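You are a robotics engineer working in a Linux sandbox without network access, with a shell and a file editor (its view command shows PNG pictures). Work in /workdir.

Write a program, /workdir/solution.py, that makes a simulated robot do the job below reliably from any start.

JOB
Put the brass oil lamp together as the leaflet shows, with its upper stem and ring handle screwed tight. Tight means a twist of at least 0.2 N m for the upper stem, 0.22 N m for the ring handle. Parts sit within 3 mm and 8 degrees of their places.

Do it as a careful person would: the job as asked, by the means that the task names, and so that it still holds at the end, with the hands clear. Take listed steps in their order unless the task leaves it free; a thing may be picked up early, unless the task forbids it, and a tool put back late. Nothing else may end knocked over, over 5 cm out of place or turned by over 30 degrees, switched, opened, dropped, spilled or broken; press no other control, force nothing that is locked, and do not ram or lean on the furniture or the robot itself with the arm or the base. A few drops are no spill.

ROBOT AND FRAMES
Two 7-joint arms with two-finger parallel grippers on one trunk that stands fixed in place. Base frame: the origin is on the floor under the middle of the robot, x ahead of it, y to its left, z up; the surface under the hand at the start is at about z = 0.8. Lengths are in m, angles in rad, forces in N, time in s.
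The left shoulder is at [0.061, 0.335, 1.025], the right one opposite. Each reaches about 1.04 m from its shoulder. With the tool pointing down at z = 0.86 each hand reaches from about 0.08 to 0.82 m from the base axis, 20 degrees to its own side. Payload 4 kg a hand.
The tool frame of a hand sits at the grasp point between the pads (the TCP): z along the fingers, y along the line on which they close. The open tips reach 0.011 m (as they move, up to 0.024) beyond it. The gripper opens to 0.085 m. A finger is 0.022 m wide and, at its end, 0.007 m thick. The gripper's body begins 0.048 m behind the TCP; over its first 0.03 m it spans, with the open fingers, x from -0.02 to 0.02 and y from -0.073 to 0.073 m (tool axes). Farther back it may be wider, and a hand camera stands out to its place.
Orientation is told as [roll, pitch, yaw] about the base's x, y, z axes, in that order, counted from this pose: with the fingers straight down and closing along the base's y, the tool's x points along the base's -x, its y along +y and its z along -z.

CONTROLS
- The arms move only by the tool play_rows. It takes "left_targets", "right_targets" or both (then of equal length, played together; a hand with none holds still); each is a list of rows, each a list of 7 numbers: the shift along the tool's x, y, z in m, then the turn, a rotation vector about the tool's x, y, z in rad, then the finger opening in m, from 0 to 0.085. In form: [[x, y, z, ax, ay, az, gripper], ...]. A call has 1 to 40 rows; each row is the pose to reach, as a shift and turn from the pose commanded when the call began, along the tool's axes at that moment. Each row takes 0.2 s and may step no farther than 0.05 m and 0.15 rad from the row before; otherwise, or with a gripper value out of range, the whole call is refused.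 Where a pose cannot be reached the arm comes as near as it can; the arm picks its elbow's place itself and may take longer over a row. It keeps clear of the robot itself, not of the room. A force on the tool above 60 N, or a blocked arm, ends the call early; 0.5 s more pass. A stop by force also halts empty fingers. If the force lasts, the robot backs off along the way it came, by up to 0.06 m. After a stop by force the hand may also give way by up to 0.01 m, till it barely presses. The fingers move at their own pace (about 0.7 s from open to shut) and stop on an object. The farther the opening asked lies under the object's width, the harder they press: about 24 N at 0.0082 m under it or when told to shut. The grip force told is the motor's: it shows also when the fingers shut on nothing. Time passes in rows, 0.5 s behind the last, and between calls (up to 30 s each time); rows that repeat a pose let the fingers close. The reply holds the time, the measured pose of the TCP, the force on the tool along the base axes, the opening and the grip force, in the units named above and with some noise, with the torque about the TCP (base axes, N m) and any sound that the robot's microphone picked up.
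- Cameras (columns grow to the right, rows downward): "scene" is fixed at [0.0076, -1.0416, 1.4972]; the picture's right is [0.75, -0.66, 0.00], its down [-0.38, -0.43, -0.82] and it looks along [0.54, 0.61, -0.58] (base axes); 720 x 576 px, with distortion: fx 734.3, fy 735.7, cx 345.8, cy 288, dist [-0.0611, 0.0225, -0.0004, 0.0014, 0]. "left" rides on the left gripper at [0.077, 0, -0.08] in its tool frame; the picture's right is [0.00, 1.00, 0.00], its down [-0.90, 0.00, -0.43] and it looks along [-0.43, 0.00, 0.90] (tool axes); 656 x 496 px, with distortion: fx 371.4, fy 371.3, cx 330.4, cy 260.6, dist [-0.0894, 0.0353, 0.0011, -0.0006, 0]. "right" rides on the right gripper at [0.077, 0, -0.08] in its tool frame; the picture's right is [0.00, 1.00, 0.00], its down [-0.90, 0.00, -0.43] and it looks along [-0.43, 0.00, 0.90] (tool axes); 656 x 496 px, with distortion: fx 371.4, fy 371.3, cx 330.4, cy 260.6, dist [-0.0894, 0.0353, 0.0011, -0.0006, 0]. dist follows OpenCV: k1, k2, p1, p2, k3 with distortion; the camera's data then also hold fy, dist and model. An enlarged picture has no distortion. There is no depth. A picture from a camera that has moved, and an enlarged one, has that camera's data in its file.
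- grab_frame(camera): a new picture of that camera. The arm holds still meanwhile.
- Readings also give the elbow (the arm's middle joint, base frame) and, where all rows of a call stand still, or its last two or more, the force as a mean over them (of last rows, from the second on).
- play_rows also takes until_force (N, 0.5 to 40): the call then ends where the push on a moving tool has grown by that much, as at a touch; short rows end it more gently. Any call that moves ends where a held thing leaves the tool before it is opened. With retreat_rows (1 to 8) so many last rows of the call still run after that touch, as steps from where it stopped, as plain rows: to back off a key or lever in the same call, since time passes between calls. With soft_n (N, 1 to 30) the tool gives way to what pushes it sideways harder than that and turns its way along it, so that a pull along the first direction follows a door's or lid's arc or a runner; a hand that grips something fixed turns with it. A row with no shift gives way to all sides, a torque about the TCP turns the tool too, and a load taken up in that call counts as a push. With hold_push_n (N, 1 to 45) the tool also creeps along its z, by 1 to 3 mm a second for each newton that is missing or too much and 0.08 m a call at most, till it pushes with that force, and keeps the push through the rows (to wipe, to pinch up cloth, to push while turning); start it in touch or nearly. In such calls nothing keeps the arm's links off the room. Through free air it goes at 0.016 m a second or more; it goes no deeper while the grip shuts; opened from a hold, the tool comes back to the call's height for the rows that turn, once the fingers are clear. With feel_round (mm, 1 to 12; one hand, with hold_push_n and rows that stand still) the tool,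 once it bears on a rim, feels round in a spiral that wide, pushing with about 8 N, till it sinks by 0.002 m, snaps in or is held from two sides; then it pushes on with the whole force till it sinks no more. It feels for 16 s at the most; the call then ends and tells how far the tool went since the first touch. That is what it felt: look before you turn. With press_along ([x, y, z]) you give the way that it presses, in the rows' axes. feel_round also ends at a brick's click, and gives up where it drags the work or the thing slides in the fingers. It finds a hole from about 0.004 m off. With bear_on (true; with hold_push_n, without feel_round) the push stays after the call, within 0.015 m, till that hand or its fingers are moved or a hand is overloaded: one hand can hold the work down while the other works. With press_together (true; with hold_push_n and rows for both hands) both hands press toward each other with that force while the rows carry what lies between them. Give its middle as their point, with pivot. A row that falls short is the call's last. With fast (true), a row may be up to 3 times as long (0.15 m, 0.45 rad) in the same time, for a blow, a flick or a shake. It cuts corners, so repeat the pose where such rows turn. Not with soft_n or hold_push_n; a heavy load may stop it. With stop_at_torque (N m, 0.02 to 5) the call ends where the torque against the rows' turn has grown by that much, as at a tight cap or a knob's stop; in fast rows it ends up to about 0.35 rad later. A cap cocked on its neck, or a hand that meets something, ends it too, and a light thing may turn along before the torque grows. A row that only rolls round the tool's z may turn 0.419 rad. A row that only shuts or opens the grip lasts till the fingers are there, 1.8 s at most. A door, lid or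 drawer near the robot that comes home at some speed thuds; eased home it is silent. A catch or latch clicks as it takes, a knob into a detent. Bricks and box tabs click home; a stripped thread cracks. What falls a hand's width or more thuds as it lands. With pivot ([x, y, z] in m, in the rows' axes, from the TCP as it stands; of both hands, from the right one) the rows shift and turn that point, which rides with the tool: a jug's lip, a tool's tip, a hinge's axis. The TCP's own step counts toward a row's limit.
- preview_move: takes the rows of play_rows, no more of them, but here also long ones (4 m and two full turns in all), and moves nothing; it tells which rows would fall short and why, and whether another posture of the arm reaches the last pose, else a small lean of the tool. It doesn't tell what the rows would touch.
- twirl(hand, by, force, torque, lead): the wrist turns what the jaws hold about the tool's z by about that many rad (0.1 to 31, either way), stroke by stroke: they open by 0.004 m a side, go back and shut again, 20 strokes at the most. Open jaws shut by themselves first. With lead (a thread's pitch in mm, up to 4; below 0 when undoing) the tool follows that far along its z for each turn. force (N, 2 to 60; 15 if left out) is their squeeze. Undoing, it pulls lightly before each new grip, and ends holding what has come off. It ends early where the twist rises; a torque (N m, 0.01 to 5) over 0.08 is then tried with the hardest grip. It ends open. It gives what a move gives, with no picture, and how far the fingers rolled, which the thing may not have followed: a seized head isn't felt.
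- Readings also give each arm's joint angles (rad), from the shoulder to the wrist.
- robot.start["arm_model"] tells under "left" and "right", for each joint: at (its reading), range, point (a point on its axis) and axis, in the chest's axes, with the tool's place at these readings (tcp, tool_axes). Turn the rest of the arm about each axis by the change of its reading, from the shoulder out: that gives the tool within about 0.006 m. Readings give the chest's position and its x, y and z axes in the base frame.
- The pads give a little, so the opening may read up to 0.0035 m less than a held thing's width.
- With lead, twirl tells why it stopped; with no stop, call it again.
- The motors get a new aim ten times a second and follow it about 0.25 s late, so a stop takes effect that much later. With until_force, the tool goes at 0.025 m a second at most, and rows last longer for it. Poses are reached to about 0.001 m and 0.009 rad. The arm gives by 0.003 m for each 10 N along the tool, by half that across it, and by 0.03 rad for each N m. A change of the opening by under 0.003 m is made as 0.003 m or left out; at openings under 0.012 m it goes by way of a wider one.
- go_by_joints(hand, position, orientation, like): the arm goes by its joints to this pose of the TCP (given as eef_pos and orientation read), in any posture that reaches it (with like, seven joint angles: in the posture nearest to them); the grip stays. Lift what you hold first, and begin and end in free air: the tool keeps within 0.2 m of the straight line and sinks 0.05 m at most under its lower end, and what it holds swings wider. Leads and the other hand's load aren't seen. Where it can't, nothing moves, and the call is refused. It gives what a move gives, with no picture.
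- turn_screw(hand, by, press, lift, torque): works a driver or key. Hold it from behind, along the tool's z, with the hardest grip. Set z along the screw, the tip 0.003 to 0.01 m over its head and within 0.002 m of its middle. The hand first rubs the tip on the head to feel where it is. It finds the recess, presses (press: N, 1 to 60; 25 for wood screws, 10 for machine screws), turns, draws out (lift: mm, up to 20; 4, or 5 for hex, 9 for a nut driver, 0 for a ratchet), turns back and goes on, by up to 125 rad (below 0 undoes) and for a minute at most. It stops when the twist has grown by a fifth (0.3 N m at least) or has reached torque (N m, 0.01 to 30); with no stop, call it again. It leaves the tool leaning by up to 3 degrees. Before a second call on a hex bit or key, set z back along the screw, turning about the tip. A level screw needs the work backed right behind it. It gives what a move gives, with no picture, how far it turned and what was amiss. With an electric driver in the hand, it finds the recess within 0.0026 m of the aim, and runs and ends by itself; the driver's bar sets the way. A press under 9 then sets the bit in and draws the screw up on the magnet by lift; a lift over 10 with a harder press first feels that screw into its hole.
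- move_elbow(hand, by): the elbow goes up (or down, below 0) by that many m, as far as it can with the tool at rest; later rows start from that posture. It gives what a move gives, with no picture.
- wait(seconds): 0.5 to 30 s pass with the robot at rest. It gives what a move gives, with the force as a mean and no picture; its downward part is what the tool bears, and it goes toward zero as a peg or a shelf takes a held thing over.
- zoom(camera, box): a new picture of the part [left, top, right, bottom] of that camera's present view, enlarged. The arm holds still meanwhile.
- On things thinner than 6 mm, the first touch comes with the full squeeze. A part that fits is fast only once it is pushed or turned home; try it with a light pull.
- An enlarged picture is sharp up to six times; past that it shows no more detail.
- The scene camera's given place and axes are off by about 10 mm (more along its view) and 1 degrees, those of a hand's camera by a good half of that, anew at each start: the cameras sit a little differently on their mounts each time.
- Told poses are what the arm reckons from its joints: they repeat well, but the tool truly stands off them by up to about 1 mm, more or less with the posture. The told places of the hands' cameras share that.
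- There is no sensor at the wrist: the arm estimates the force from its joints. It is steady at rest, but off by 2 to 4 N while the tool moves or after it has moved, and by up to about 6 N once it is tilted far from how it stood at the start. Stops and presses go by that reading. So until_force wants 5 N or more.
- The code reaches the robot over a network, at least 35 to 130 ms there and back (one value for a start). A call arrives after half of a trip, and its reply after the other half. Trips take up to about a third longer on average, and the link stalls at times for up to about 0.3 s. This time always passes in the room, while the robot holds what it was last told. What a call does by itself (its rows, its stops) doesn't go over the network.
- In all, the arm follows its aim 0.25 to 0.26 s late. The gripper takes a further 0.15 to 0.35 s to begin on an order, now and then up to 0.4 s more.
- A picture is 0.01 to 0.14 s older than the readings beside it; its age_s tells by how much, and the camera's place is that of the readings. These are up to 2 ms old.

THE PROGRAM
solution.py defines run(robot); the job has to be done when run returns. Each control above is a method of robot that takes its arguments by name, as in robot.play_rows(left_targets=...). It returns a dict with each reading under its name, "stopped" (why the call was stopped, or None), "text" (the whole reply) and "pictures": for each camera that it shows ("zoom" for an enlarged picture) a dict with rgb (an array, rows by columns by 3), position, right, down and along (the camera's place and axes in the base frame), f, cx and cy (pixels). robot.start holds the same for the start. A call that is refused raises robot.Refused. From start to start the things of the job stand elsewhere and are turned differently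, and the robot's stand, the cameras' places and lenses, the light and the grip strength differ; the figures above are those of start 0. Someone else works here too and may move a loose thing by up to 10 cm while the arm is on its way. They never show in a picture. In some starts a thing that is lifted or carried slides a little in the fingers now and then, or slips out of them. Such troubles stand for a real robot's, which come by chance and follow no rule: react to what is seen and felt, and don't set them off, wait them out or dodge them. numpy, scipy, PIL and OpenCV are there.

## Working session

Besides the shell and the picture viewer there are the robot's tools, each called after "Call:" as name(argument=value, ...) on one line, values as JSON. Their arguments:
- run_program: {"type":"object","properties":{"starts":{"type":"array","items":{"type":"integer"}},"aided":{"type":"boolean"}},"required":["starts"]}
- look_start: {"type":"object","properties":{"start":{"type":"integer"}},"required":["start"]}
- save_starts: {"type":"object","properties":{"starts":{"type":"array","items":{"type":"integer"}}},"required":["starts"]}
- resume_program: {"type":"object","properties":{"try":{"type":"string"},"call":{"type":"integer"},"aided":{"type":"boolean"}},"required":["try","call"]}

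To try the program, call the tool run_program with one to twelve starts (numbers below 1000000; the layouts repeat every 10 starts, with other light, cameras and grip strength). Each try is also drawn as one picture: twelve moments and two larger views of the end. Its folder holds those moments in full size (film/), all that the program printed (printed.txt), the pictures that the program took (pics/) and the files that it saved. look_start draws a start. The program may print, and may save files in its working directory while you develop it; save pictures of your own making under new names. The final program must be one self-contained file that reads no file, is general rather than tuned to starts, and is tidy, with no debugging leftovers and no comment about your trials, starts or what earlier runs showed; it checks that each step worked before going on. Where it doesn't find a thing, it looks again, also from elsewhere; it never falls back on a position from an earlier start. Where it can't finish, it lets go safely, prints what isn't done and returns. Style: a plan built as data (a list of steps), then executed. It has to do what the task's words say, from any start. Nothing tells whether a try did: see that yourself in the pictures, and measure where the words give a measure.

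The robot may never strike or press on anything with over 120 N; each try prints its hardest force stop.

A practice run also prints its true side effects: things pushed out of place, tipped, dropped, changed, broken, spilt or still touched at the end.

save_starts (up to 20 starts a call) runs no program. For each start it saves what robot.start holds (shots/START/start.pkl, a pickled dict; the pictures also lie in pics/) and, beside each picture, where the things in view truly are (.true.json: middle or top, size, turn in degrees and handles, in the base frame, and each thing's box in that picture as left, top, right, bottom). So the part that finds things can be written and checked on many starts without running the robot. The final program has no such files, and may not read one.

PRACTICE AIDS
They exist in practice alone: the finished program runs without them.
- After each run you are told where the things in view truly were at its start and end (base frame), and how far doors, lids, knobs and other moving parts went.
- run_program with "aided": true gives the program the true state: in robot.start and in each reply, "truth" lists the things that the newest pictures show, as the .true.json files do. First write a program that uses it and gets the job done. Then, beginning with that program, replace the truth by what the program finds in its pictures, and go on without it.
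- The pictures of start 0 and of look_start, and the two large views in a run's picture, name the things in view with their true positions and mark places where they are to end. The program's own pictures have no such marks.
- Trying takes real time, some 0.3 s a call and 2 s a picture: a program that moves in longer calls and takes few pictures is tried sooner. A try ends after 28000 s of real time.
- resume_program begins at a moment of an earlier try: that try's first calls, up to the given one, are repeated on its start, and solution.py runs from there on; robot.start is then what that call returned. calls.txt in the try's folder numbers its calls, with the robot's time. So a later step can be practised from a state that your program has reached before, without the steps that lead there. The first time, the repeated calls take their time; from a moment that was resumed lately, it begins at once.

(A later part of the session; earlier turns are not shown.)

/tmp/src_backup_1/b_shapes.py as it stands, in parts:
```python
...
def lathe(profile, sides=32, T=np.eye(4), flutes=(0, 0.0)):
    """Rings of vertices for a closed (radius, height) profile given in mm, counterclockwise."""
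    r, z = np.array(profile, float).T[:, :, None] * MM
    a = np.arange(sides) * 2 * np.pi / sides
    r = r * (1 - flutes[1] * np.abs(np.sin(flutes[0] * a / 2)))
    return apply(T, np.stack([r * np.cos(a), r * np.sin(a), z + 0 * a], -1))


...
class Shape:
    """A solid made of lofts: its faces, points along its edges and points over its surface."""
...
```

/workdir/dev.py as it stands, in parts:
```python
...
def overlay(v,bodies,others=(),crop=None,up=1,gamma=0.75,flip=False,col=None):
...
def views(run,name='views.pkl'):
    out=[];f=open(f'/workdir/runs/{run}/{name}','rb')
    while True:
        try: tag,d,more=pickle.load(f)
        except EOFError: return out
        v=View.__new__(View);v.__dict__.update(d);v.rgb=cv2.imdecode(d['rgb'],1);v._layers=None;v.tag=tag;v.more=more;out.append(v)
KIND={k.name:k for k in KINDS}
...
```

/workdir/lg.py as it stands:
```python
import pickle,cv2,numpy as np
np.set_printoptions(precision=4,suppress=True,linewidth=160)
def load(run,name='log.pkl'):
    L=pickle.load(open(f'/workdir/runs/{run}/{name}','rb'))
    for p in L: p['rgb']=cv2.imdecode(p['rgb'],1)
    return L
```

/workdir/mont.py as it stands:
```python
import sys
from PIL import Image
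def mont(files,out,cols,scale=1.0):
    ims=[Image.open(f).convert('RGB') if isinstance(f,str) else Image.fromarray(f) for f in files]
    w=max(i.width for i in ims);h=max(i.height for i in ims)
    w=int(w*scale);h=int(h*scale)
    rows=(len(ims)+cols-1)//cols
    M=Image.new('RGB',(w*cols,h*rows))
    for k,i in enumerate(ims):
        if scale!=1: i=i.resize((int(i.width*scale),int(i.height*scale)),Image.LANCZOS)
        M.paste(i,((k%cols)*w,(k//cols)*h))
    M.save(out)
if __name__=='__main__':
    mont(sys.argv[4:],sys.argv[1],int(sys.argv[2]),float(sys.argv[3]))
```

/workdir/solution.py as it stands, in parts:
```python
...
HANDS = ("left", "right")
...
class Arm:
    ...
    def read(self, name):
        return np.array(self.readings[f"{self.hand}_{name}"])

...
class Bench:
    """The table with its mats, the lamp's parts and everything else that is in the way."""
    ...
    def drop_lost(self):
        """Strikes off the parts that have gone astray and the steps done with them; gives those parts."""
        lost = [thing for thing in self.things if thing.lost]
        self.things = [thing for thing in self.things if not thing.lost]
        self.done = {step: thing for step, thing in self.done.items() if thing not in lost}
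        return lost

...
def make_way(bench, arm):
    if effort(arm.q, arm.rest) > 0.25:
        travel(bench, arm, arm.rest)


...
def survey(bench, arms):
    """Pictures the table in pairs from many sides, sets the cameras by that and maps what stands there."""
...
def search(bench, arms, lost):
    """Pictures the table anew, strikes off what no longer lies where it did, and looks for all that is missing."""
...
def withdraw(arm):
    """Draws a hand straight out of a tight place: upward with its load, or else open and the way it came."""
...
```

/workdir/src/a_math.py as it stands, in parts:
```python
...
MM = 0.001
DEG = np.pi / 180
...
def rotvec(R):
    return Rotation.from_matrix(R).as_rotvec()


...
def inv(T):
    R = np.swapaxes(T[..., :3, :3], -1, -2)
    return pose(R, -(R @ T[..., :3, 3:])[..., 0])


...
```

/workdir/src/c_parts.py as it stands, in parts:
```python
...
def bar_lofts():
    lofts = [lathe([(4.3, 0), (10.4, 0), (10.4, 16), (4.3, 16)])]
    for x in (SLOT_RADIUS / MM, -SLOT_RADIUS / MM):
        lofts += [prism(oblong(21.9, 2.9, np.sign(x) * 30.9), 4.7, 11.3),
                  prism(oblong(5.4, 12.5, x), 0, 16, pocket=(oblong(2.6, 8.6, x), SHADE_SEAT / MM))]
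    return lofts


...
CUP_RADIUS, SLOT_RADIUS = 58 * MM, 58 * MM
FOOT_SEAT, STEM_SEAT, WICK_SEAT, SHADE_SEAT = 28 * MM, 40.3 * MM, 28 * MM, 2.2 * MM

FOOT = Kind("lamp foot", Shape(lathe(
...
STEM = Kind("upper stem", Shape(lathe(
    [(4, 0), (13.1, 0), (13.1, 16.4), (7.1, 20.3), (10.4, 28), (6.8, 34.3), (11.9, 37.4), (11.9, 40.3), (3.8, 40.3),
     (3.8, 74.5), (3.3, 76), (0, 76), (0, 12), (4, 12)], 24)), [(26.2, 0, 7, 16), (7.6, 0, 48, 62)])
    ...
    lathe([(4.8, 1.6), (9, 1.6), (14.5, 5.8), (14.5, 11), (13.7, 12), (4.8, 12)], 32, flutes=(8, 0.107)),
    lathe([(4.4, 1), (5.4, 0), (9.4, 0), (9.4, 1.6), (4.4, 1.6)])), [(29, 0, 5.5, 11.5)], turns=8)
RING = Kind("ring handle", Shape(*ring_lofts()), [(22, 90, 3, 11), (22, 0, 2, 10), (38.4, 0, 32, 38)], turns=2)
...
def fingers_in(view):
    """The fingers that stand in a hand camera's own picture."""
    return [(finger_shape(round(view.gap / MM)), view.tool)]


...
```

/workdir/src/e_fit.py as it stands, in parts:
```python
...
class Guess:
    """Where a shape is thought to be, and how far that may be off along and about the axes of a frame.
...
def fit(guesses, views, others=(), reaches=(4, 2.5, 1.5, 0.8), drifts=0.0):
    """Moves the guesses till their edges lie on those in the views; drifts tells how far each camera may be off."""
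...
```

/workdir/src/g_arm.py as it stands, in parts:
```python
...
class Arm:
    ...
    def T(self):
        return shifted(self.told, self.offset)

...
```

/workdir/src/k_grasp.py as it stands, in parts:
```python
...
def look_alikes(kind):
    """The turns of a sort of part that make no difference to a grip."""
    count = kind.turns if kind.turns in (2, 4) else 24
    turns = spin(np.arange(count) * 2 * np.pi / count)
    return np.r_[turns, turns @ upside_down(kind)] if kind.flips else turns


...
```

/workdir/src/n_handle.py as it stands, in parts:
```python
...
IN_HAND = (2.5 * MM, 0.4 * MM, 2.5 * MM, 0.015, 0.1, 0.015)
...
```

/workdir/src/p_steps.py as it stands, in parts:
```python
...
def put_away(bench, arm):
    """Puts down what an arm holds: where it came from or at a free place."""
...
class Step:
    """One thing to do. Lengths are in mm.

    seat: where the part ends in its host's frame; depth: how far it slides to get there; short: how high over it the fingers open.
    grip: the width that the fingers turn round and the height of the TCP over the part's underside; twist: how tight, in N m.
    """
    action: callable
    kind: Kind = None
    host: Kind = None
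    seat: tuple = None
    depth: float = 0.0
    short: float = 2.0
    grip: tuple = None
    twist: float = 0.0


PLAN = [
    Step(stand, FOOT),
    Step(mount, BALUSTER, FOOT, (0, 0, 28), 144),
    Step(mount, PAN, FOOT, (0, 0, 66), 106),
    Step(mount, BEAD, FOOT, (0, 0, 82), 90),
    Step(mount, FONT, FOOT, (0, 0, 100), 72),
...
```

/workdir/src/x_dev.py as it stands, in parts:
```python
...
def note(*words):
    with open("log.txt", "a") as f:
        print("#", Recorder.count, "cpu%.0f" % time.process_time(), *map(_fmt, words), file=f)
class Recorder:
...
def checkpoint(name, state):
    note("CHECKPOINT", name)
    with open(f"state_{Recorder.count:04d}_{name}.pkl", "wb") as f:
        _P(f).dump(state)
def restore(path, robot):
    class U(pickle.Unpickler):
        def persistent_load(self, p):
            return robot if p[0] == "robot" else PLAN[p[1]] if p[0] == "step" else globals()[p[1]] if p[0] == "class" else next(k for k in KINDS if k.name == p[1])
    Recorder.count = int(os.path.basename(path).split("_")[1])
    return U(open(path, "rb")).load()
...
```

```bash
cd /workdir; cut -c1-230 runs/023_start34/log.txt; O=1 python3 -m tmp.v 023_start34 close,sight,watch,check 471 999 4 0.7
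```

```text
468 t829 play_rows r n4 [  0.   -0.7 -70.    0.    0.    0.   44. ]  -> [ 627.4  -89.8 1066.2] F [-0.8 -0.1  0.1] M [ 0.19 -0.23 -0.13] gap 44.5/0 
469 zoom l {'box': [193, 71, 461, 273]}
470 zoom r {'box': [89, 62, 577, 431]}
# 470 cpu2 check lamp foot [0.69 0.85] [ 11. 173.] [-0.37 -0.77  0.42] [-0.  0. -0.]
# 470 cpu2 check oil font [0.51 0.55] [425. 448.] [ 0.45 -0.24  0.01] [-0.   -0.   -1.46]
# 470 cpu2 check wick holder [0.56 0.56] [77. 80.] [ 0.35  0.22 -0.88] [-0.86  0.13  1.72]
# 470 cpu2 check wick holder [0.64 0.56] [74. 73.] [ 0.3   0.4  -1.46] [ 0.09 -0.48  1.27]
# 470 cpu2 check wick holder [0.41 0.46] [85. 87.] [ 0.41  1.94 -0.65] [ 0.44 -0.54  1.37]
# 470 cpu2 check wick holder [0.54 0.68] [72. 71.] [ 0.22  0.11 -1.23] [0.35 0.11 1.54]
# 470 cpu2 check upper stem [0.65 0.62] [275. 222.] [ 0.58  0.28 -0.3 ] [-0.53  0.63 -0.34]
# 470 cpu3 plan shade bar right 2.01 w21 | tilt 10 az 2 camz 0.17 open 39 c 0.54 | tilt 10 az -6 camz 0.17 open 39 c 0.53
471 t832 play_rows r n1 [ 0.   0.   0.   0.   0.   0.  38.8]  -> [ 627.4  -89.9 1066.2] F [-0.8 -0.2  0.1] M [ 0.2  -0.23 -0.13] gap 39.2/0 
472 t834 play_rows r n3 [-39.44   6.25 -60.06  -0.03  -0.07  -0.03  38.8 ]  -> [ 590.3 -106.  1126.2] F [ 0.9 -1.2 -0.3] M [ 0.37  0.01 -0.09] gap 39.2/0 
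473 t836 go_by_joints r {'position': [0.656, -0.213, 0.998]} -> [ 655.7 -212.   997.6] F [-1.9  0.9  1.9] M [-0.01 -0.39  0.1 ] gap 39.2/0 
474 t838 go_by_joints r {'position': [0.652, -0.288, 0.889]} -> [ 652.  -287.6  888.8] F [ 0.3 -0.7 -0.3] M [ 0.28 -0.09  0.09] gap 39.2/0 
475 t838 play_rows r n1 [-0.62  0.56 -0.33  0.02  0.16 -0.06 38.8 ]  -> [ 650.7 -288.4  888.5] F [1.1 0.4 1.2] M [0.19 0.07 0.09] gap 39.2/0 
476 zoom r {'box': [115, 112, 551, 442]}
# 476 cpu4 pick shade bar right [0.7] [516.] [-0.58 -1.17  0.25] 0.04
477 t839 play_rows r n1 [ 0.18  0.95 -0.75 -0.32 -0.12 -0.1  38.8 ]  -> [ 651.5 -289.3  890.1] F [-1.4  0.  -0.1] M [ 0.14 -0.31  0.01] gap 39.2/0 
478 t842 play_rows r n10 [-0.96 -0.3  45.69  0.41 -0.12  0.02 38.8 ] {'until_force': 12} -> [ 658.6 -288.8  844.5] F [-0.2  0.3  1.8] M [ 0.07 -0.22  0.11] gap 39.2/0 
479 t843 play_rows r n1 [0. 0. 0. 0. 0. 0. 0.]  -> [ 658.6 -288.7  844.3] F [0.1 0.  1.5] M [ 0.14 -0.17  0.11] gap 20.9/23 
# 479 cpu4 gripped 20.90 20.80
480 t845 play_rows r n5 [  6.1    0.   -34.88   0.     0.     0.     0.  ]  -> [ 658.5 -289.3  880.6] F [-0.8  0.8  0.2] M [-0.07 -0.25 -0.24] gap 20.9/23 
481 t846 play_rows r n2 [  6.88   0.08 -39.4    0.06  -0.02   0.01   0.  ]  -> [ 658.1 -288.8  920.3] F [ 0.   0.5 -0.1] M [-0.02 -0.04 -0.09] gap 20.9/23 
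482 t848 play_rows r n7 [  42.53  -84.81 -175.21   -2.88   -0.63    5.69    0.  ]  -> [ 666.9 -204.4 1100.3] F [ 0.2  0.1 -1.5] M [ 0.08 -0.23 -0.03] gap 20.9/23 
483 t850 go_by_joints r {'position': [0.627, -0.09, 1.082]} -> [ 627.3  -89.3 1081.6] F [0.7 0.2 1.4] M [-0.03 -0.12 -0.15] gap 20.9/24 
484 t851 play_rows r n1 [-0.3   1.3  -0.39  0.07  0.2   0.24  0.  ]  -> [ 626.8  -91.6 1081.5] F [-0.1  0.5 -1.4] M [-0.11 -0.2  -0.22] gap 20.9/23 
485 t852 play_rows r n2 [-26.85  20.29  -4.88   0.     0.     0.     0.  ]  -> [ 597.3 -108.6 1082.4] F [-0.3 -0.8  0.5] M [ 0.31 -0.07 -0.14] gap 20.9/23 
486 zoom r {'box': [61, 103, 581, 496]}
487 zoom l {'box': [182, 162, 404, 330]}
# 487 cpu4 sight shade bar [0.59 0.43] [ 0.42  0.95 -0.79] [-0.69 -0.44 -0.21] lamp [0.56 0.66] [179. 278.] [ 0.73 -0.96  0.61] -0.00
488 t854 play_rows r n4 [ 26.51 -21.4    9.59   0.47   0.35  -0.12   0.  ]  -> [ 627.6  -89.7 1077.3] F [-0.8  0.3 -0.1] M [ 0.02 -0.39  0.05] gap 20.9/23 
489 t855 play_rows r n3 [-1.12  0.9   5.47  0.18  0.18 -0.12  0.  ]  -> [ 627.4  -91.1 1071.7] F [ 1.9  1.2 -0.3] M [-0.12  0.08  0.01] gap 20.9/23 
# 489 cpu4 over [ 0.03 -0.58 -0.01]
490 t858 play_rows r n13 [-2.25 -0.43 11.78 -0.01  0.07  0.27  0.  ] {'until_force': 6} -> [ 627.5  -90.7 1059.7] F [0.4 0.5 0.4] M [ 0.02 -0.03  0.07] gap 20.9/22 
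# 490 cpu4 entry False [ 0.13 -0.18 -8.01]
491 t860 play_rows r n9 [-4.92  0.14 25.21  0.05 -0.28 -0.06  0.  ] {'until_force': 10} -> [ 627.5  -90.2 1034.1] F [0.8 0.4 0.3] M [ 0.07 -0.04  0.  ] gap 20.9/23 
# 491 cpu4 slide False [0.13 0.32 2.09]
492 zoom l {'box': [272, 172, 381, 254]}
493 t861 play_rows r n1 [ 0.   0.   0.   0.   0.   0.  38.8]  -> [ 627.5  -90.2 1034.3] F [0.8 0.5 1.2] M [ 0.06 -0.04  0.  ] gap 39.2/0 
494 t863 play_rows r n4 [  0.61  -0.55 -44.99   0.     0.     0.    38.8 ]  -> [ 619.2  -89.7 1078.9] F [-0.7 -0.6  0. ] M [ 0.22 -0.18 -0.01] gap 39.2/0 
495 zoom l {'box': [193, 76, 459, 277]}
496 zoom r {'box': [106, 86, 565, 433]}
# 496 cpu5 check oil font [0.54 0.55] [438. 383.] [ 0.25 -0.58  0.69] [ 0.    0.   -0.02]
# 496 cpu5 check wick holder [0.58 0.78] [72. 37.] [ 0.15 -0.12 -1.29] [ 0.32  0.2  -0.11]
# 496 cpu5 check wick holder [0.66 0.68] [72. 70.] [ 0.14  0.29 -1.18] [ 0.2  -0.66  0.22]
# 496 cpu5 check wick holder [0.52  nan] [84.  0.] [ 0.08  0.69 -0.7 ] [-0.58  0.21 -0.03]
# 496 cpu5 check wick holder [0.48 0.69] [73. 69.] [ 0.19 -0.35 -1.36] [ 0.15 -0.74  0.32]
# 496 cpu5 check upper stem [0.65 0.67] [246. 137.] [-0.1   0.51  0.15] [-0.  0.  0.]
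# 496 cpu5 check shade bar [0.39 0.61] [473. 493.] [ 0.01  0.46 -0.83] [ 0.   -0.   -0.34]
# 496 cpu5 CHECKPOINT s12
# 496 cpu7 plan fluted collar right 1.29 w29 | tilt 10 az 67 camz 0.17 open 47 c 0.35 | tilt 10 az 15 camz 0.17 open 47 c 0.26
497 t866 play_rows r n1 [ 0.  0.  0.  0.  0.  0. 47.]  -> [ 619.4  -89.7 1078.6] F [-1.1 -0.7  0. ] M [ 0.23 -0.22 -0.01] gap 47.2/0 
498 t868 play_rows r n2 [  7.37  -0.46 -39.29   0.03   0.09   0.1   47.  ]  -> [ 619.5  -89.7 1118.1] F [0.1 1.1 0.2] M [-0.15 -0.14 -0.16] gap 47.2/0 
499 t870 play_rows r n8 [ 16.09 172.18 133.67   4.24  -5.18 -36.05  47.  ]  -> [ 640.1 -263.4  987.4] F [-1.7 -1.3 -0.8] M [ 0.44 -0.34  0.01] gap 47.2/0 
500 t872 play_rows r n7 [-129.37   73.77   85.91    4.91    4.37  -37.46   47.  ]  -> [ 572.8 -387.8  889.3] F [-0.9  2.4  0. ] M [-0.03 -0.2  -0.04] gap 47.2/0 
501 t873 play_rows r n1 [-1.07 -1.    0.36  0.28  0.07 -0.03 47.  ]  -> [ 571.5 -388.   889.3] F [ 0.1 -0.3 -1.8] M [ 0.39 -0.17  0.06] gap 47.2/0 
502 zoom r {'box': [264, 215, 401, 318]}
# 502 cpu7 pick fluted collar right [0.68] [201.] [ 1.47 -1.28 -0.04] 0.48
503 t874 play_rows r n1 [-1.02  2.07  0.42  0.36  0.07 -0.5  47.  ]  -> [ 572.6 -389.3  888.1] F [-0.9 -1.1  0.1] M [ 0.34 -0.23  0.01] gap 47.2/0 
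504 t876 play_rows r n9 [-0.26  0.78 44.36 -0.29 -0.28 -0.05 47.  ] {'until_force': 12} -> [ 576.9 -382.9  844.7] F [-0.8 -0.1  0.7] M [ 0.12 -0.31  0.18] gap 47.2/0 
505 t878 play_rows r n1 [0. 0. 0. 0. 0. 0. 0.]  -> [ 577.  -383.   845.4] F [-0.5 -0.6  1.8] M [ 0.14 -0.28  0.12] gap 25.9/23 
# 505 cpu7 gripped 25.90 29.00
506 t880 play_rows r n5 [  5.66   0.07 -33.57   0.     0.     0.     0.  ]  -> [ 576.7 -383.2  878.9] F [-0.4  0.4  0. ] M [ 0.01 -0.18 -0.12] gap 25.9/23 
507 t882 play_rows r n9 [ 174.84    7.87 -195.09   -3.83   -3.03   26.74    0.  ]  -> [ 635.3 -256.9 1101.4] F [-0.7  0.4 -1.3] M [ 0.2  -0.25 -0.11] gap 25.9/22 
508 t884 play_rows r n6 [  95.17 -133.24   32.8    -3.65    3.2    26.02    0.  ]  -> [ 621.9  -91.9 1079.6] F [ 0.9 -0.3  0.1] M [ 0.16 -0.14 -0.11] gap 25.9/23 
509 t885 play_rows r n1 [ 0.02 -0.27 -0.53 -0.28 -0.03 -0.01  0.  ]  -> [ 621.7  -91.8 1080.1] F [ 0.1 -0.3  0.8] M [ 0.21 -0.26 -0.19] gap 25.9/22 
510 t886 play_rows r n2 [-20.93  -5.7   -3.68   0.     0.     0.     0.  ]  -> [ 599.5  -91.1 1080.5] F [-0.6 -0.8 -0.3] M [ 0.38 -0.3  -0.17] gap 25.9/23 
511 zoom r {'box': [215, 189, 465, 377]}
512 zoom l {'box': [261, 202, 369, 284]}
# 512 cpu8 poor sight [0.39 0.11] [0.65 0.77]
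# 512 cpu10 sight fluted collar [0.39 0.12] [-0.36  0.1   1.29] [-0.25  1.57  0.  ] lamp [0.65 0.77] [109.  54.] [ 0.11 -0.95 -0.21] 0.00
```

View /workdir/tmp/o.png

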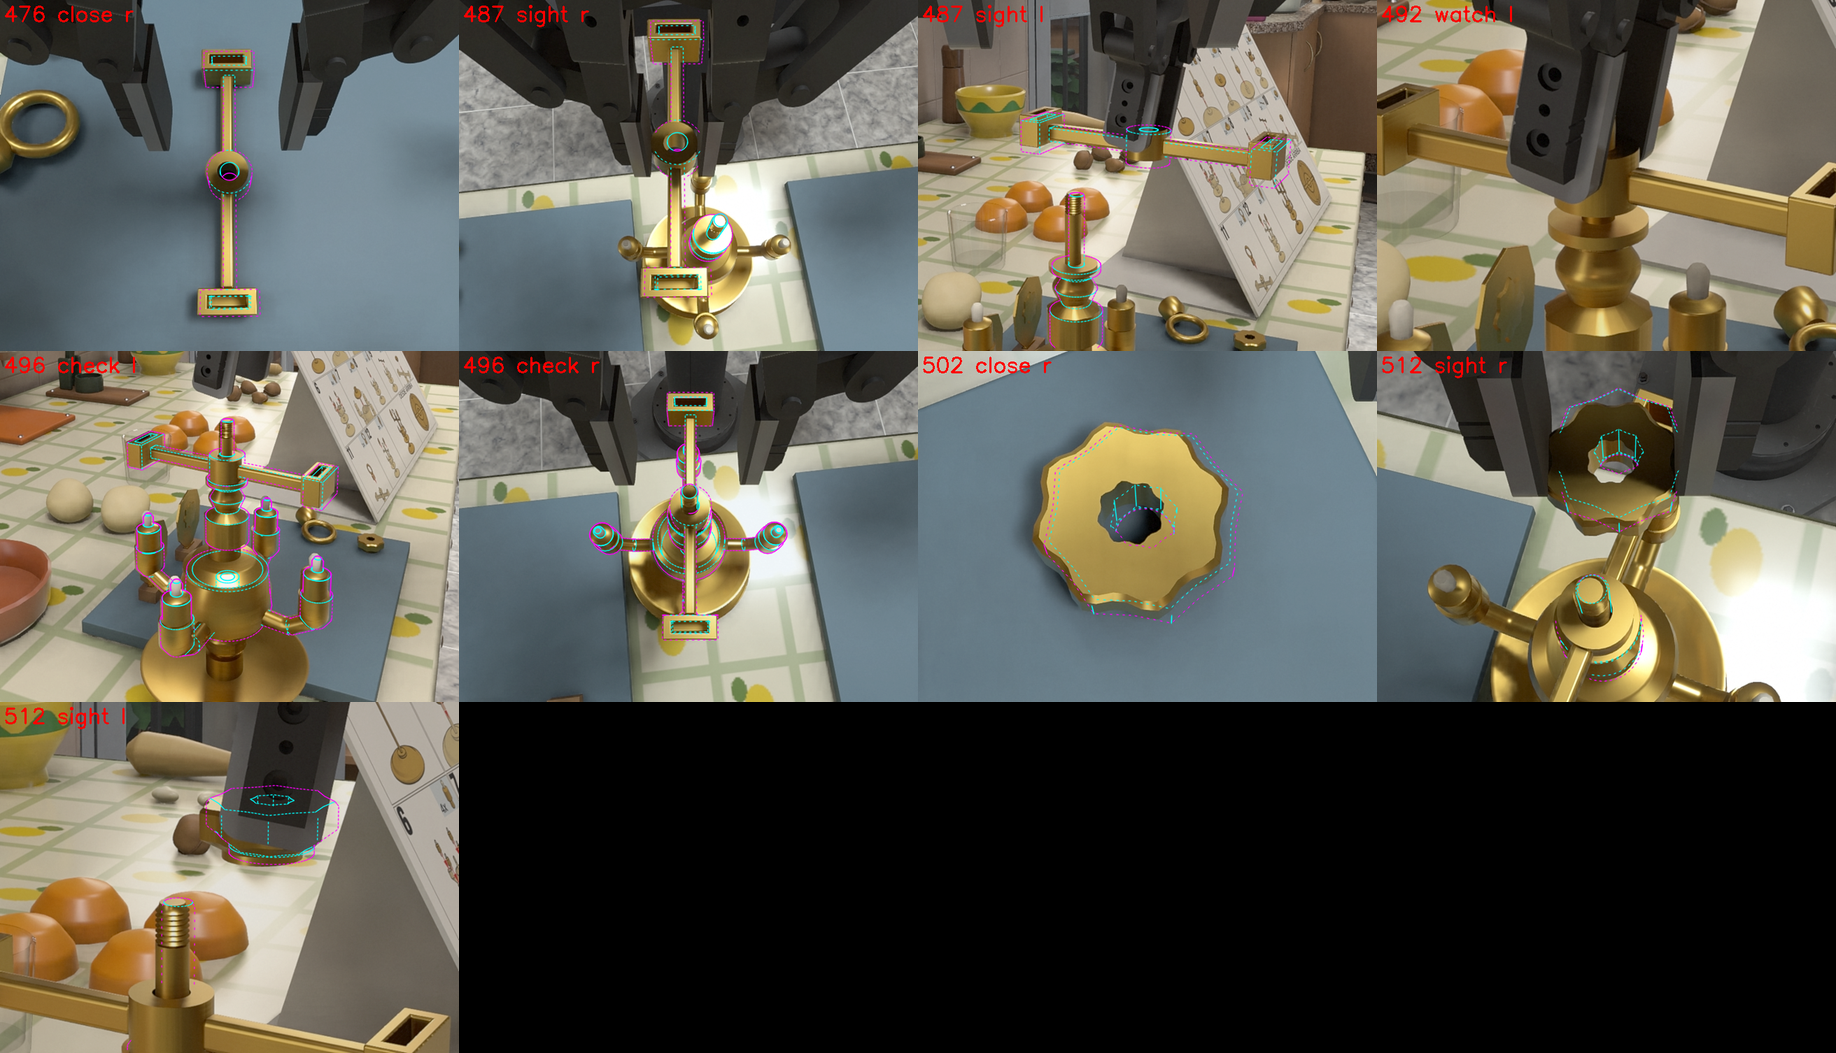

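```bash
cd /workdir; cat > tmp/t31.py <<'EOF'
from dev import *
V=views('023_start34')
close=[v for v in V if v.tag=='close' and v.more['kind']=='fluted collar'];sg=[v for v in V if v.tag=='sight' and v.more['kind']=='fluted collar']
def lathe2(profile, sides, flutes, form):
    r, z = np.array(profile, float).T[:, :, None] * MM
    a = np.arange(sides) * 2 * np.pi / sides
    r = r * (1 - flutes[1] * np.abs(np.sin(flutes[0] * a / 2))**form)
    return np.stack([r * np.cos(a), r * np.sin(a), z + 0 * a], -1)
ims=[]
for form,amp,R in ((1,.107,14.5),(2,.107,14.5),(2,.1,14.3),(2,.09,14.3),(2,.107,14.3),(2,.12,14.5),(1.5,.107,14.5)):
    S=Shape(lathe2([(4.8, 1.6), (9, 1.6), (R, 5.8), (R, 11), (R-.8, 12), (4.8, 12)], 32,(8,amp),form),lathe([(4.4, 1), (5.4, 0), (9.4, 0), (9.4, 1.6), (4.4, 1.6)]))
    g=Guess(S,close[0].more['T'],(2.5*MM,2.5*MM,1*MM,1e-4,1e-4,.1));fit([g],close,[],(4,2.5,1.5,.8,.5))
    m=sg[0].more
    h=Guess(S,m['T'],IN_HAND,m['tool']);l=Guess(STEM.shape,m['H'],(2.5*MM,2.5*MM,1*MM,1e-4,1e-4,1e-4))
    fit([h,l],sg,[(KIND[n].shape,T) for n,T in m['others']]+fingers_in(sg[0]),(4,2.5,1.5,.8,.5),(0,1.5*MM))
    D=inv(m['tool'])@h.T@inv(m['T'])@m['tool']
    print(form,amp,R,g.support,g.shown/MM,h.borne/h.shown,h.shown/MM,D[:3,3]/MM,rotvec(D[:3,:3])/DEG)
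    if (form,amp,R) in((1,.107,14.5),(2,.107,14.3)): ims+=[overlay(close[0],[(S,g.T)],crop=30,up=2,flip=True),overlay(sg[0],[(S,h.T)],crop=30,up=2,flip=True),overlay(sg[1],[(S,h.T)],fingers_in(sg[0]),crop=60,up=2)]
mont(ims,'tmp/o.png',3,.8)
EOF
python3 -m tmp.t31
```

```text
1 0.107 14.5 0.7362846695254267 [200.7414] [0.3908 0.1139] [156.341   11.7638] [-0.0841  0.0494  0.8302] [-0.1279  1.6494  0.0101]
2 0.107 14.5 0.6980749177264939 [194.2965] [0.3599 0.1248] [141.8907  13.1069] [-0.4051  0.0593  0.9277] [-0.0799  2.1611 -0.0514]
2 0.1 14.3 0.7359053558000722 [191.7745] [0.3653 0.4835] [145.7417  12.1453] [-0.0317  0.0602  0.6437] [-0.0763  1.7792 -0.0276]
2 0.09 14.3 0.7025065905844485 [191.348] [0.3616 0.525 ] [139.6321  13.2774] [-0.1595  0.0546  0.6946] [-0.0775  2.0297 -0.0123]
2 0.107 14.3 0.7559470774624731 [192.3756] [0.3698 0.2295] [145.8791  12.9823] [-0.244   0.0285  1.0832] [-0.0624  1.4913 -0.0091]
2 0.12 14.5 0.7496976356848392 [195.3869] [0.3744 0.1458] [150.0441  12.4062] [-0.2978  0.0988  0.8431] [-0.1441  1.7512  0.0114]
1.5 0.107 14.5 0.7297799746631656 [194.4022] [0.3698 0.1282] [142.0198  12.5094] [-0.318   0.0654  0.9256] [-0.0976  1.9853 -0.0374]
```

View /workdir/tmp/o.png

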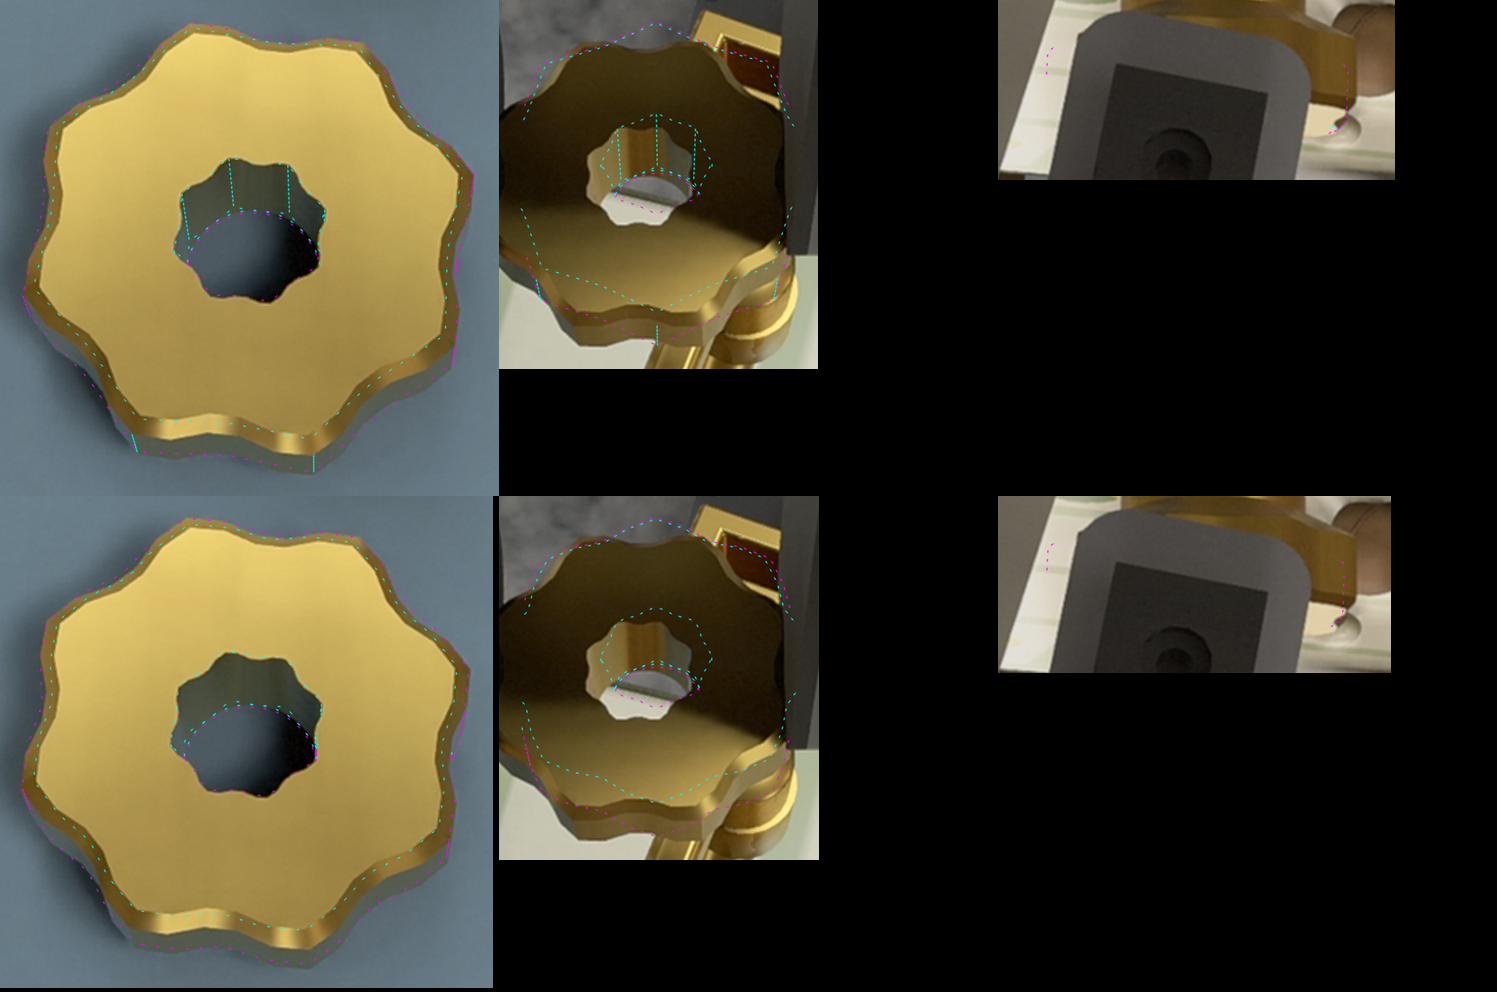

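```bash
cd /workdir; cat tmp/e3.py | head -30; python3 - <<'EOF'
import re
def sub(p,a,b):
    s=open(p).read(); assert s.count(a)==1,(p,a,s.count(a)); open(p,'w').write(s.replace(a,b))
sub('src/k_grasp.py',"count = kind.turns if kind.turns in (2, 4) else 24","count = kind.turns or 24")
sub('src/c_parts.py',"[(29, 0, 5.5, 11.5)], turns=8)","[(27, 22.5, 5.5, 11.5), (29, 0, 5.5, 11.5)], turns=8)")
sub('src/c_parts.py',"FOOT_SEAT, STEM_SEAT, WICK_SEAT, SHADE_SEAT = 28 * MM, 40.3 * MM, 28 * MM, 2.2 * MM\n","")
sub('src/c_parts.py',"SHADE_SEAT / MM","2.2")
EOF
grep -n "FOOT_SEAT\|STEM_SEAT\|WICK_SEAT\|SHADE_SEAT" src/*.py
cat > src/q_run.py <<'EOF'


# ---------------------------------------------------------------- carrying out the plan

ATTEMPTS = 7


def get_bearings(bench, arms, step):
    """Frees the hands from tight places, and looks for the parts that have gone astray or that a step needs."""
    for arm in arms.values():
        withdraw(arm)
    lost = bench.drop_lost()
    if lost or step.kind in bench.missing:
        search(bench, arms, lost)


def next_step(bench):
    return next((step for step in PLAN if step not in bench.done), None)


def carry_out(bench, arms):
    """Does the steps in their order; after a setback it goes back to the first one that is not done."""
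    setbacks = dict.fromkeys(PLAN, 0)
    while step := next_step(bench):
        try:
            get_bearings(bench, arms, step)
            step = next_step(bench)
            bench.done[step] = step.action(bench, arms, step)
            checkpoint("s%d" % PLAN.index(step), (bench, arms))  # dev
        except Trouble as trouble:
            print(f"Setback ({step}): {trouble}")
            note("SETBACK", step, trouble), checkpoint("trouble", (bench, arms))  # dev
            setbacks[step] += 1
            if setbacks[step] == ATTEMPTS:
                raise


def give_up(bench, arms):
    """Puts down what the hands hold and takes them away."""
    for arm in arms.values():
        with contextlib.suppress(Trouble):
            withdraw(arm)
            if arm.load:
                put_away(bench, arm)
            if arm.rest is not None:
                make_way(bench, arm)


def run(robot):
    robot = Recorder(robot)  # dev
    bench, readings = Bench(), dict(robot.start)
    arms = {hand: Arm(robot, hand, readings) for hand in HANDS}
    arms["left"].other, arms["right"].other = arms["right"], arms["left"]
    readings.pop("pictures")  # dev
    try:
        survey(bench, arms)
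        checkpoint("survey", (bench, arms))  # dev
        carry_out(bench, arms)
        print("The lamp is together.")
    except Trouble as trouble:
        give_up(bench, arms)
        print(f"Gave up: {trouble}. Not done: {'; '.join(str(step) for step in PLAN if step not in bench.done)}.")
EOF
python3 - <<'EOF'
def sub(p,a,b):
    s=open(p).read(); assert s.count(a)==1,(p,a,s.count(a)); open(p,'w').write(s.replace(a,b))
sub('/workdir/src/p_steps.py',"""    twist: float = 0.0

""","""    twist: float = 0.0

    def __str__(self):
        return self.action.__name__ + (f" the {self.kind.name}" if self.kind else "")

""")
EOF
cat > build.sh <<'EOF'
#!/bin/bash
# usage: build.sh            the final program
#        build.sh dev        the same with logging
#        build.sh exp.py     with logging and another run()
#        build.sh RUN CALL   with logging, going on from the saved state of that call
cd /workdir
if [ -z "$1" ]; then cat src/[a-w]_*.py | grep -v '# dev$' > solution.py
elif [ "$1" = dev ]; then cat src/[a-w]_*.py src/x_dev.py > solution.py
elif [ -n "$2" ]; then f=$(ls /workdir/runs/$1/state_$(printf %04d $2)_*.pkl | tail -1); cat src/[a-w]_*.py src/x_dev.py > solution.py
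  printf 'def run(robot):\n    robot = Recorder(robot)\n    bench, arms = restore("%s", robot)\n    %s\n    carry_out(bench, arms)\n' $f "${3:-pass}" >> solution.py
else cat src/[a-w]_*.py src/x_dev.py "$@" > solution.py; fi
python3 -m py_compile solution.py && wc -l solution.py
EOF
ls runs/023_start34/; ./build.sh 023_start34 496; tail -6 solution.py
```

```text
def run(robot):
    robot = Recorder(robot)
    readings = dict(robot.start)
    arms = {h: Arm(robot, h, readings) for h in HANDS}
    readings.pop("pictures")
    arms["left"].other, arms["right"].other = arms["right"], arms["left"]
    bench = Bench()
    survey(bench, arms)
    note([(t.kind.name, t.middle / MM, np.degrees(np.arccos(t.T[2, 2]))) for t in bench.things])
    checkpoint("survey", (bench, arms))
    stand_foot(bench, arms)
    checkpoint("foot", (bench, arms))
    for kind, host, seat, depth in ((BALUSTER, FOOT, (0, 0, 28), 144), (PAN, FOOT, (0, 0, 66), 106), (BEAD, FOOT, (0, 0, 82), 90), (FONT, FOOT, (0, 0, 100), 72),
                                    (WICK, FONT, (58, 0, 28), 12), (WICK, FONT, (-58, 0, 28), 12), (WICK, FONT, (0, 58, 28), 12), (WICK, FONT, (0, -58, 28), 12), (LID, FOOT, (0, 0, 140), 32)):
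        mount(bench, arms, kind, host, seat, depth)
        checkpoint(kind.name.split()[-1], (bench, arms))
calls.txt
film
film.png
log.txt
pics
printed.txt
solution.py
state_0496_s12.pkl
views.pkl
2403 solution.py
    return bench, arms
def run(robot):
    robot = Recorder(robot)
    bench, arms = restore("/workdir/runs/023_start34/state_0496_s12.pkl", robot)
    pass
    carry_out(bench, arms)
```

Call:
resume_program(try="023_start34", call=496)

```text
start 34: the program ran to its end; ended at 1374 s after 297 calls; force stops 0; side effects: none; picture: runs/024_start34/film.png
truly, at the start (base frame, m): lamp foot middle [0.699, -0.064, 0.886], turned -92.0 degrees; baluster middle [0.544, 0.227, 0.833], turned -55.0 degrees; drip pan middle [0.725, 0.24, 0.822], turned -90.0 degrees; brass bead middle [0.554, 0.136, 0.823], turned -3.0 degrees; oil font middle [0.71, 0.11, 0.834], turned -45.0 degrees; wick holder middle [0.57, 0.27, 0.822], turned -90.0 degrees; wick holder middle [0.564, 0.31, 0.818], turned -158.0 degrees; wick holder middle [0.62, 0.27, 0.822], turned -90.0 degrees; wick holder middle [0.62, 0.22, 0.822], turned -90.0 degrees; font lid middle [0.585, -0.205, 0.824], turned -90.0 degrees; shade bar middle [0.659, -0.288, 0.822], turned -178.0 degrees; fluted collar middle [0.578, -0.378, 0.82], turned -52.0 degrees; lamp shade middle [0.75, -0.22, 0.85], turned 0.0 degrees; lamp shade middle [0.75, -0.295, 0.85], turned 0.0 degrees; upper stem middle [0.785, -0.186, 0.826], turned -169.0 degrees; ring handle middle [0.639, -0.388, 0.822], turned -136.0 degrees
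truly, at the end (base frame, m): lamp foot middle [0.627, -0.09, 0.886], turned -90.0 degrees; baluster middle [0.628, -0.089, 0.847], turned 159.0 degrees; drip pan middle [0.628, -0.089, 0.874], turned 173.0 degrees; brass bead middle [0.627, -0.09, 0.891], turned 6.0 degrees; oil font middle [0.627, -0.09, 0.92], turned -10.0 degrees; wick holder middle [0.685, -0.1, 0.946], turned -84.0 degrees; wick holder middle [0.571, -0.081, 0.946], turned -42.0 degrees; wick holder middle [0.637, -0.034, 0.946], turned -132.0 degrees; wick holder middle [0.617, -0.147, 0.946], turned -121.0 degrees; font lid middle [0.628, -0.09, 0.95], turned -85.0 degrees; shade bar middle [0.628, -0.089, 1.008], turned 157.0 degrees; fluted collar middle [0.628, -0.089, 1.02], turned -46.0 degrees; lamp shade middle [0.574, -0.067, 1.039], turned -23.0 degrees; lamp shade middle [0.681, -0.112, 1.039], turned -23.0 degrees; upper stem middle [0.627, -0.09, 0.998], turned 157.0 degrees; ring handle middle [0.627, -0.09, 1.053], turned 154.0 degrees
Setback (mount the ring handle): the fingers missed the ring handle
solution.py:1853: RuntimeWarning: invalid value encountered in divide
  note("check", thing.kind.name, guess.borne / guess.shown, (guess.shown / MM).round(), off / MM, rotvec(guess.T[:3, :3] @ thing.T[:3, :3].T) / DEG)  # dev
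Setback (mount the lamp shade): the lamp shade does not go into its seat
```

```bash
cd /workdir; grep -E '^#|TEXT|^R' runs/024_start34/log.txt | grep -v "rated\|check wick\|brassiness" | cut -c1-200
```

```text
# 496 cpu3 plan fluted collar right 1.20 w29 | tilt 10 az -7 camz 0.17 open 47 c 0.27 | tilt 10 az 15 camz 0.17 open 47 c 0.26
# 501 cpu3 pick fluted collar right [0.68] [198.] [-0.27 -1.31 -0.04] -0.12
# 504 cpu3 gripped 28.10 29.00
# 511 cpu4 sight fluted collar [0.68 0.74] [0.4  0.6  0.74] [-1.01 -0.36  0.09] lamp [0.67 0.76] [111.  54.] [ 0.5  -0.75 -0.29] 0.00
# 513 cpu4 over [ 0.11 -0.02  0.  ]
# 514 cpu4 entry False [ 0.11 -0.22 -7.8 ]
# 515 cpu4 slide False [ 0.21 -0.12  1.9 ]
# 520 cpu4 check oil font [0.54 0.57] [440. 379.] [ 0.24 -0.39  0.38] [-0.    0.    0.05]
# 520 cpu4 check upper stem [0.61 0.68] [225.  98.] [-0.09 -0.11  0.42] [-0.  0.  0.]
# 520 cpu4 check fluted collar [0.62 0.73] [128. 156.] [ 0.32  0.64 -1.98] [ 0.3  -0.79  0.19]
# 520 cpu4 CHECKPOINT s13
# 520 cpu6 plan ring handle right 1.53 w38 | tilt 1 az -60 camz -0.02 open 56 c 0.67 | tilt 100 az 75 camz 0.98 open 56 c 0.31
# 525 cpu6 pick ring handle right [0.9] [250.] [ 1.96  0.44 -0.07] -0.51
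# 528 cpu6 gripped 13.10 38.40
# 528 cpu6 SETBACK mount the ring handle the fingers missed the ring handle
# 528 cpu6 CHECKPOINT trouble
# 573 cpu10 sites 2 (ring handle)
# 589 cpu12 plan ring handle right 1.27 w38 | tilt 28 az -21 camz -0.40 open 56 c 0.36 | tilt 50 az 90 camz 0.77 open 56 c 0.20
# 593 cpu12 pick ring handle right [0.74] [223.] [1.89 0.62 0.05] -0.36
# 596 cpu12 gripped 38.90 38.40
# 605 cpu13 sight ring handle [0.79 0.93] [ 1.34  0.42 -0.2 ] [ 0.48 -0.1   0.84] lamp [0.75 0.78] [39. 27.] [ 1.26  1.23 -0.16] -0.00
# 607 cpu13 over [-0.03 -0.66  0.02]
# 608 cpu13 entry False [ 0.17 -0.56 -4.98]
# 609 cpu13 slide False [ 0.17 -0.46 -0.98]
# 614 cpu13 check oil font [0.56 0.54] [441. 382.] [0.75 0.22 0.12] [-0.    0.   -0.09]
# 614 cpu13 check upper stem [0.66 0.66] [192. 137.] [-0.4  -0.75  0.37] [ 0. -0.  0.]
# 614 cpu13 check ring handle [0.77 0.71] [248. 224.] [ 0.14 -0.44 -0.51] [ 0.   -0.75 -0.41]
# 614 cpu13 CHECKPOINT s14
# 614 cpu14 screw right 1.63 [ 0.42  0.67 -0.01  0.77  0.01  1.7  -0.43]
# 620 cpu14 pick ring handle right [0.79 0.89] [132. 239.] [-0.87  0.07 -0.72] -0.61
# 627 cpu14 wring 3.14 False twist 0.07 [ 627.27  -89.42 1082.46] 2.61
# 632 cpu14 wring 3.14 False twist -0.03 [ 627.27  -89.07 1081.81] 2.61
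# 637 cpu14 wring 3.14 False twist 0.04 [ 627.22  -89.12 1081.21] 2.59
# 642 cpu14 wring 3.14 False twist 0.06 [ 627.27  -89.17 1079.96] 2.58
# 647 cpu14 wring 3.14 False twist 0.03 [ 627.27  -89.22 1080.26] 2.58
# 652 cpu14 wring 3.14 False twist 0.04 [ 627.22  -89.12 1078.81] 2.58
# 657 cpu14 wring 3.14 False twist -0.01 [ 627.12  -89.12 1077.66] 2.56
# 662 cpu14 wring 3.14 True twist 0.01 [ 627.27  -89.17 1076.81] 2.57
# 665 cpu14 wring 0.07 False twist 0.19 [ 628.17  -89.32 1076.26] 2.50
# 668 cpu14 wring 0.07 False twist 0.21 [ 628.17  -89.37 1076.26] 2.43
# 671 cpu14 wring 0.07 False twist 0.23 [ 628.17  -89.42 1076.26] 2.37
# 674 cpu14 wring 0.07 False twist 0.24 [ 628.12  -89.47 1076.26] 2.30
# 677 cpu14 wring 0.07 False twist 0.27 [ 627.97  -89.47 1076.21] 2.23
# 680 cpu14 wring 0.07 False twist 0.26 [ 628.07  -89.57 1076.16] 2.16
# 683 cpu14 wring 0.07 False twist 0.34 [ 627.47  -89.27 1076.86] 2.09
# 686 cpu15 check oil font [0.55 0.49] [410. 469.] [-0.29 -0.24  0.53] [ 0.   -0.   -3.14]
# 686 cpu15 check upper stem [0.6  0.66] [193.  92.] [-0.58 -0.07  0.45] [-0.  0.  0.]
# 686 cpu15 check ring handle [0.73 0.71] [126. 119.] [ 0.53 -0.39 -2.21] [0.62 0.35 2.  ]
# 695 cpu20 check oil font [ nan 0.39 0.55] [  0. 122. 227.] [-0.3   0.82 -0.02] [0.   0.   0.45]
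# 695 cpu20 CHECKPOINT s15
# 695 cpu20 plan lamp shade right 0.55 w2 | tilt 40 az 90 camz 0.64 open 20 c 0.32 | tilt 40 az 83 camz 0.64 open 20 c 0.21
# 699 cpu21 pick lamp shade right [0.57] [145.] [ 2.54 -0.59  0.  ] -0.45
# 702 cpu21 gripped 2.00 2.00
# 709 cpu21 poor sight [0.88 0.63] [0.24 0.22]
# 709 cpu22 sight lamp shade [0.87 0.64] [-2.6   0.69 -2.4 ] [-0.26  1.22  0.44] lamp [0.66 0.61] [351. 231.] [ 0.64  0.13 -1.96] -15.56
# 712 cpu22 sight lamp shade [0.82 0.71] [0.59 0.2  0.15] [ 0.25 -1.9  -0.69] lamp [0.64 0.58] [417. 300.] [-0.11 -0.02  0.08] 0.02
# 714 cpu22 over [-0.66  0.38 -0.35]
# 715 cpu22 entry True [-0.06  0.08  0.75]
# 720 cpu23 sight lamp shade [0.81 0.72] [ 1.11 -0.01  0.87] [ 0.1   0.26 -0.05] lamp [0.69 0.57] [234. 308.] [-0.27  0.44 -0.13] 0.04
# 722 cpu23 over [0.75 0.59 0.43]
# 723 cpu23 entry True [0.15 0.09 1.13]
# 728 cpu23 sight lamp shade [0.84 0.69] [-0.3   0.    0.08] [-0.14 -0.    0.1 ] lamp [0.7  0.57] [234. 307.] [ 0.21 -0.1  -0.13] -0.02
# 730 cpu23 over [-0.64  0.62  0.41]
# 731 cpu23 entry True [-0.44  0.62  1.21]
# 736 cpu23 sight lamp shade [0.88 0.7 ] [ 0.25 -0.23 -0.15] [ 0.02 -0.07 -0.14] lamp [0.68 0.59] [236. 303.] [-0.1  -0.06 -0.15] 0.03
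# 738 cpu23 over [0.6  0.27 0.74]
# 739 cpu23 entry True [ 0.1  -0.23  0.74]
# 741 cpu23 SETBACK mount the lamp shade the lamp shade does not go into its seat
# 741 cpu23 CHECKPOINT trouble
# 746 cpu24 sight lamp shade [0.82 0.69] [0.26 0.21 0.19] [0.05 0.06 0.02] lamp [0.75 0.58] [231. 305.] [0.09 0.16 0.06] 0.01
# 748 cpu24 over [-0.07 -0.56  1.01]
# 749 cpu24 entry False [-0.07 -0.66 -8.39]
# 750 cpu24 slide False [ 0.23 -0.16  3.01]
# 755 cpu24 check oil font [0.55 0.52] [422. 206.] [-0.16  0.17 -0.33] [-0.    0.   -0.69]
# 755 cpu24 check shade bar [0.5  0.57] [409. 326.] [ 0.55 -0.04  0.52] [-0.  -0.  -0.5]
# 755 cpu24 check lamp shade [0.74 0.5 ] [195. 145.] [-0.6  -0.81  1.75] [0.48 0.   1.01]
# 763 cpu25 check oil font [0.55 0.61 0.58] [368. 153. 189.] [ 0.32 -0.1  -0.35] [-0.    0.   -0.04]
# 763 cpu25 CHECKPOINT s16
# 763 cpu26 plan lamp shade right 1.01 w2 | tilt 30 az 90 camz 0.50 open 20 c 0.62 | tilt 30 az 67 camz 0.50 open 20 c 0.19
# 769 cpu26 pick lamp shade right [0.52] [147.] [ 2.2  -0.17 -0.  ] 0.22
# 772 cpu26 gripped 2.00 2.00
# 779 cpu26 sight lamp shade [0.36 0.77] [ 0.78  0.13 -2.23] [ 0.    0.02 -0.59] lamp [0.74 0.6 ] [239. 253.] [0.07 0.1  0.18] -0.02
# 781 cpu26 over [-0.43  0.16 -0.6 ]
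# 782 cpu26 entry False [ 0.17  0.36 -7.8 ]
# 783 cpu26 slide False [0.17 0.36 3.2 ]
# 788 cpu27 check oil font [0.59 0.55] [426. 242.] [ 0.59 -0.18  0.02] [-0.    0.   -0.01]
# 788 cpu27 check shade bar [0.56 0.54] [374. 280.] [-0.54 -0.35 -0.27] [ 0.    0.   -0.18]
# 788 cpu27 check lamp shade [0.7  0.74] [195. 184.] [-0.   -0.5   2.21] [0.31 0.46 0.93]
# 788 cpu27 check lamp shade [0.69 0.46] [217. 148.] [0.41 0.75 2.71] [1.29 1.04 1.32]
# 788 cpu27 CHECKPOINT s17
# 793 cpu28 check oil font [0.53 0.48] [426. 429.] [ 0.48 -0.13 -0.19] [-0.   -0.   -0.22]
# 793 cpu28 check upper stem [0.6  0.64] [188. 195.] [-0.15  0.74 -0.48] [0. 0. 0.]
# 793 cpu28 check shade bar [0.56 0.61] [370. 414.] [ 0.35 -0.92  0.88] [ 0.    0.   -0.29]
# 793 cpu28 check ring handle [0.77 0.7 ] [207. 222.] [ 0.35  0.01 -1.9 ] [0.75 1.11 1.67]
# 793 cpu28 check lamp shade [0.74 0.67] [198. 174.] [-0.71 -0.24  2.27] [-0.28  0.02  1.26]
# 793 cpu28 check lamp shade [0.7  0.82] [214. 171.] [0.63 1.01 2.12] [ 0.08  0.32 -0.31]
# 793 cpu28 CHECKPOINT s18
```

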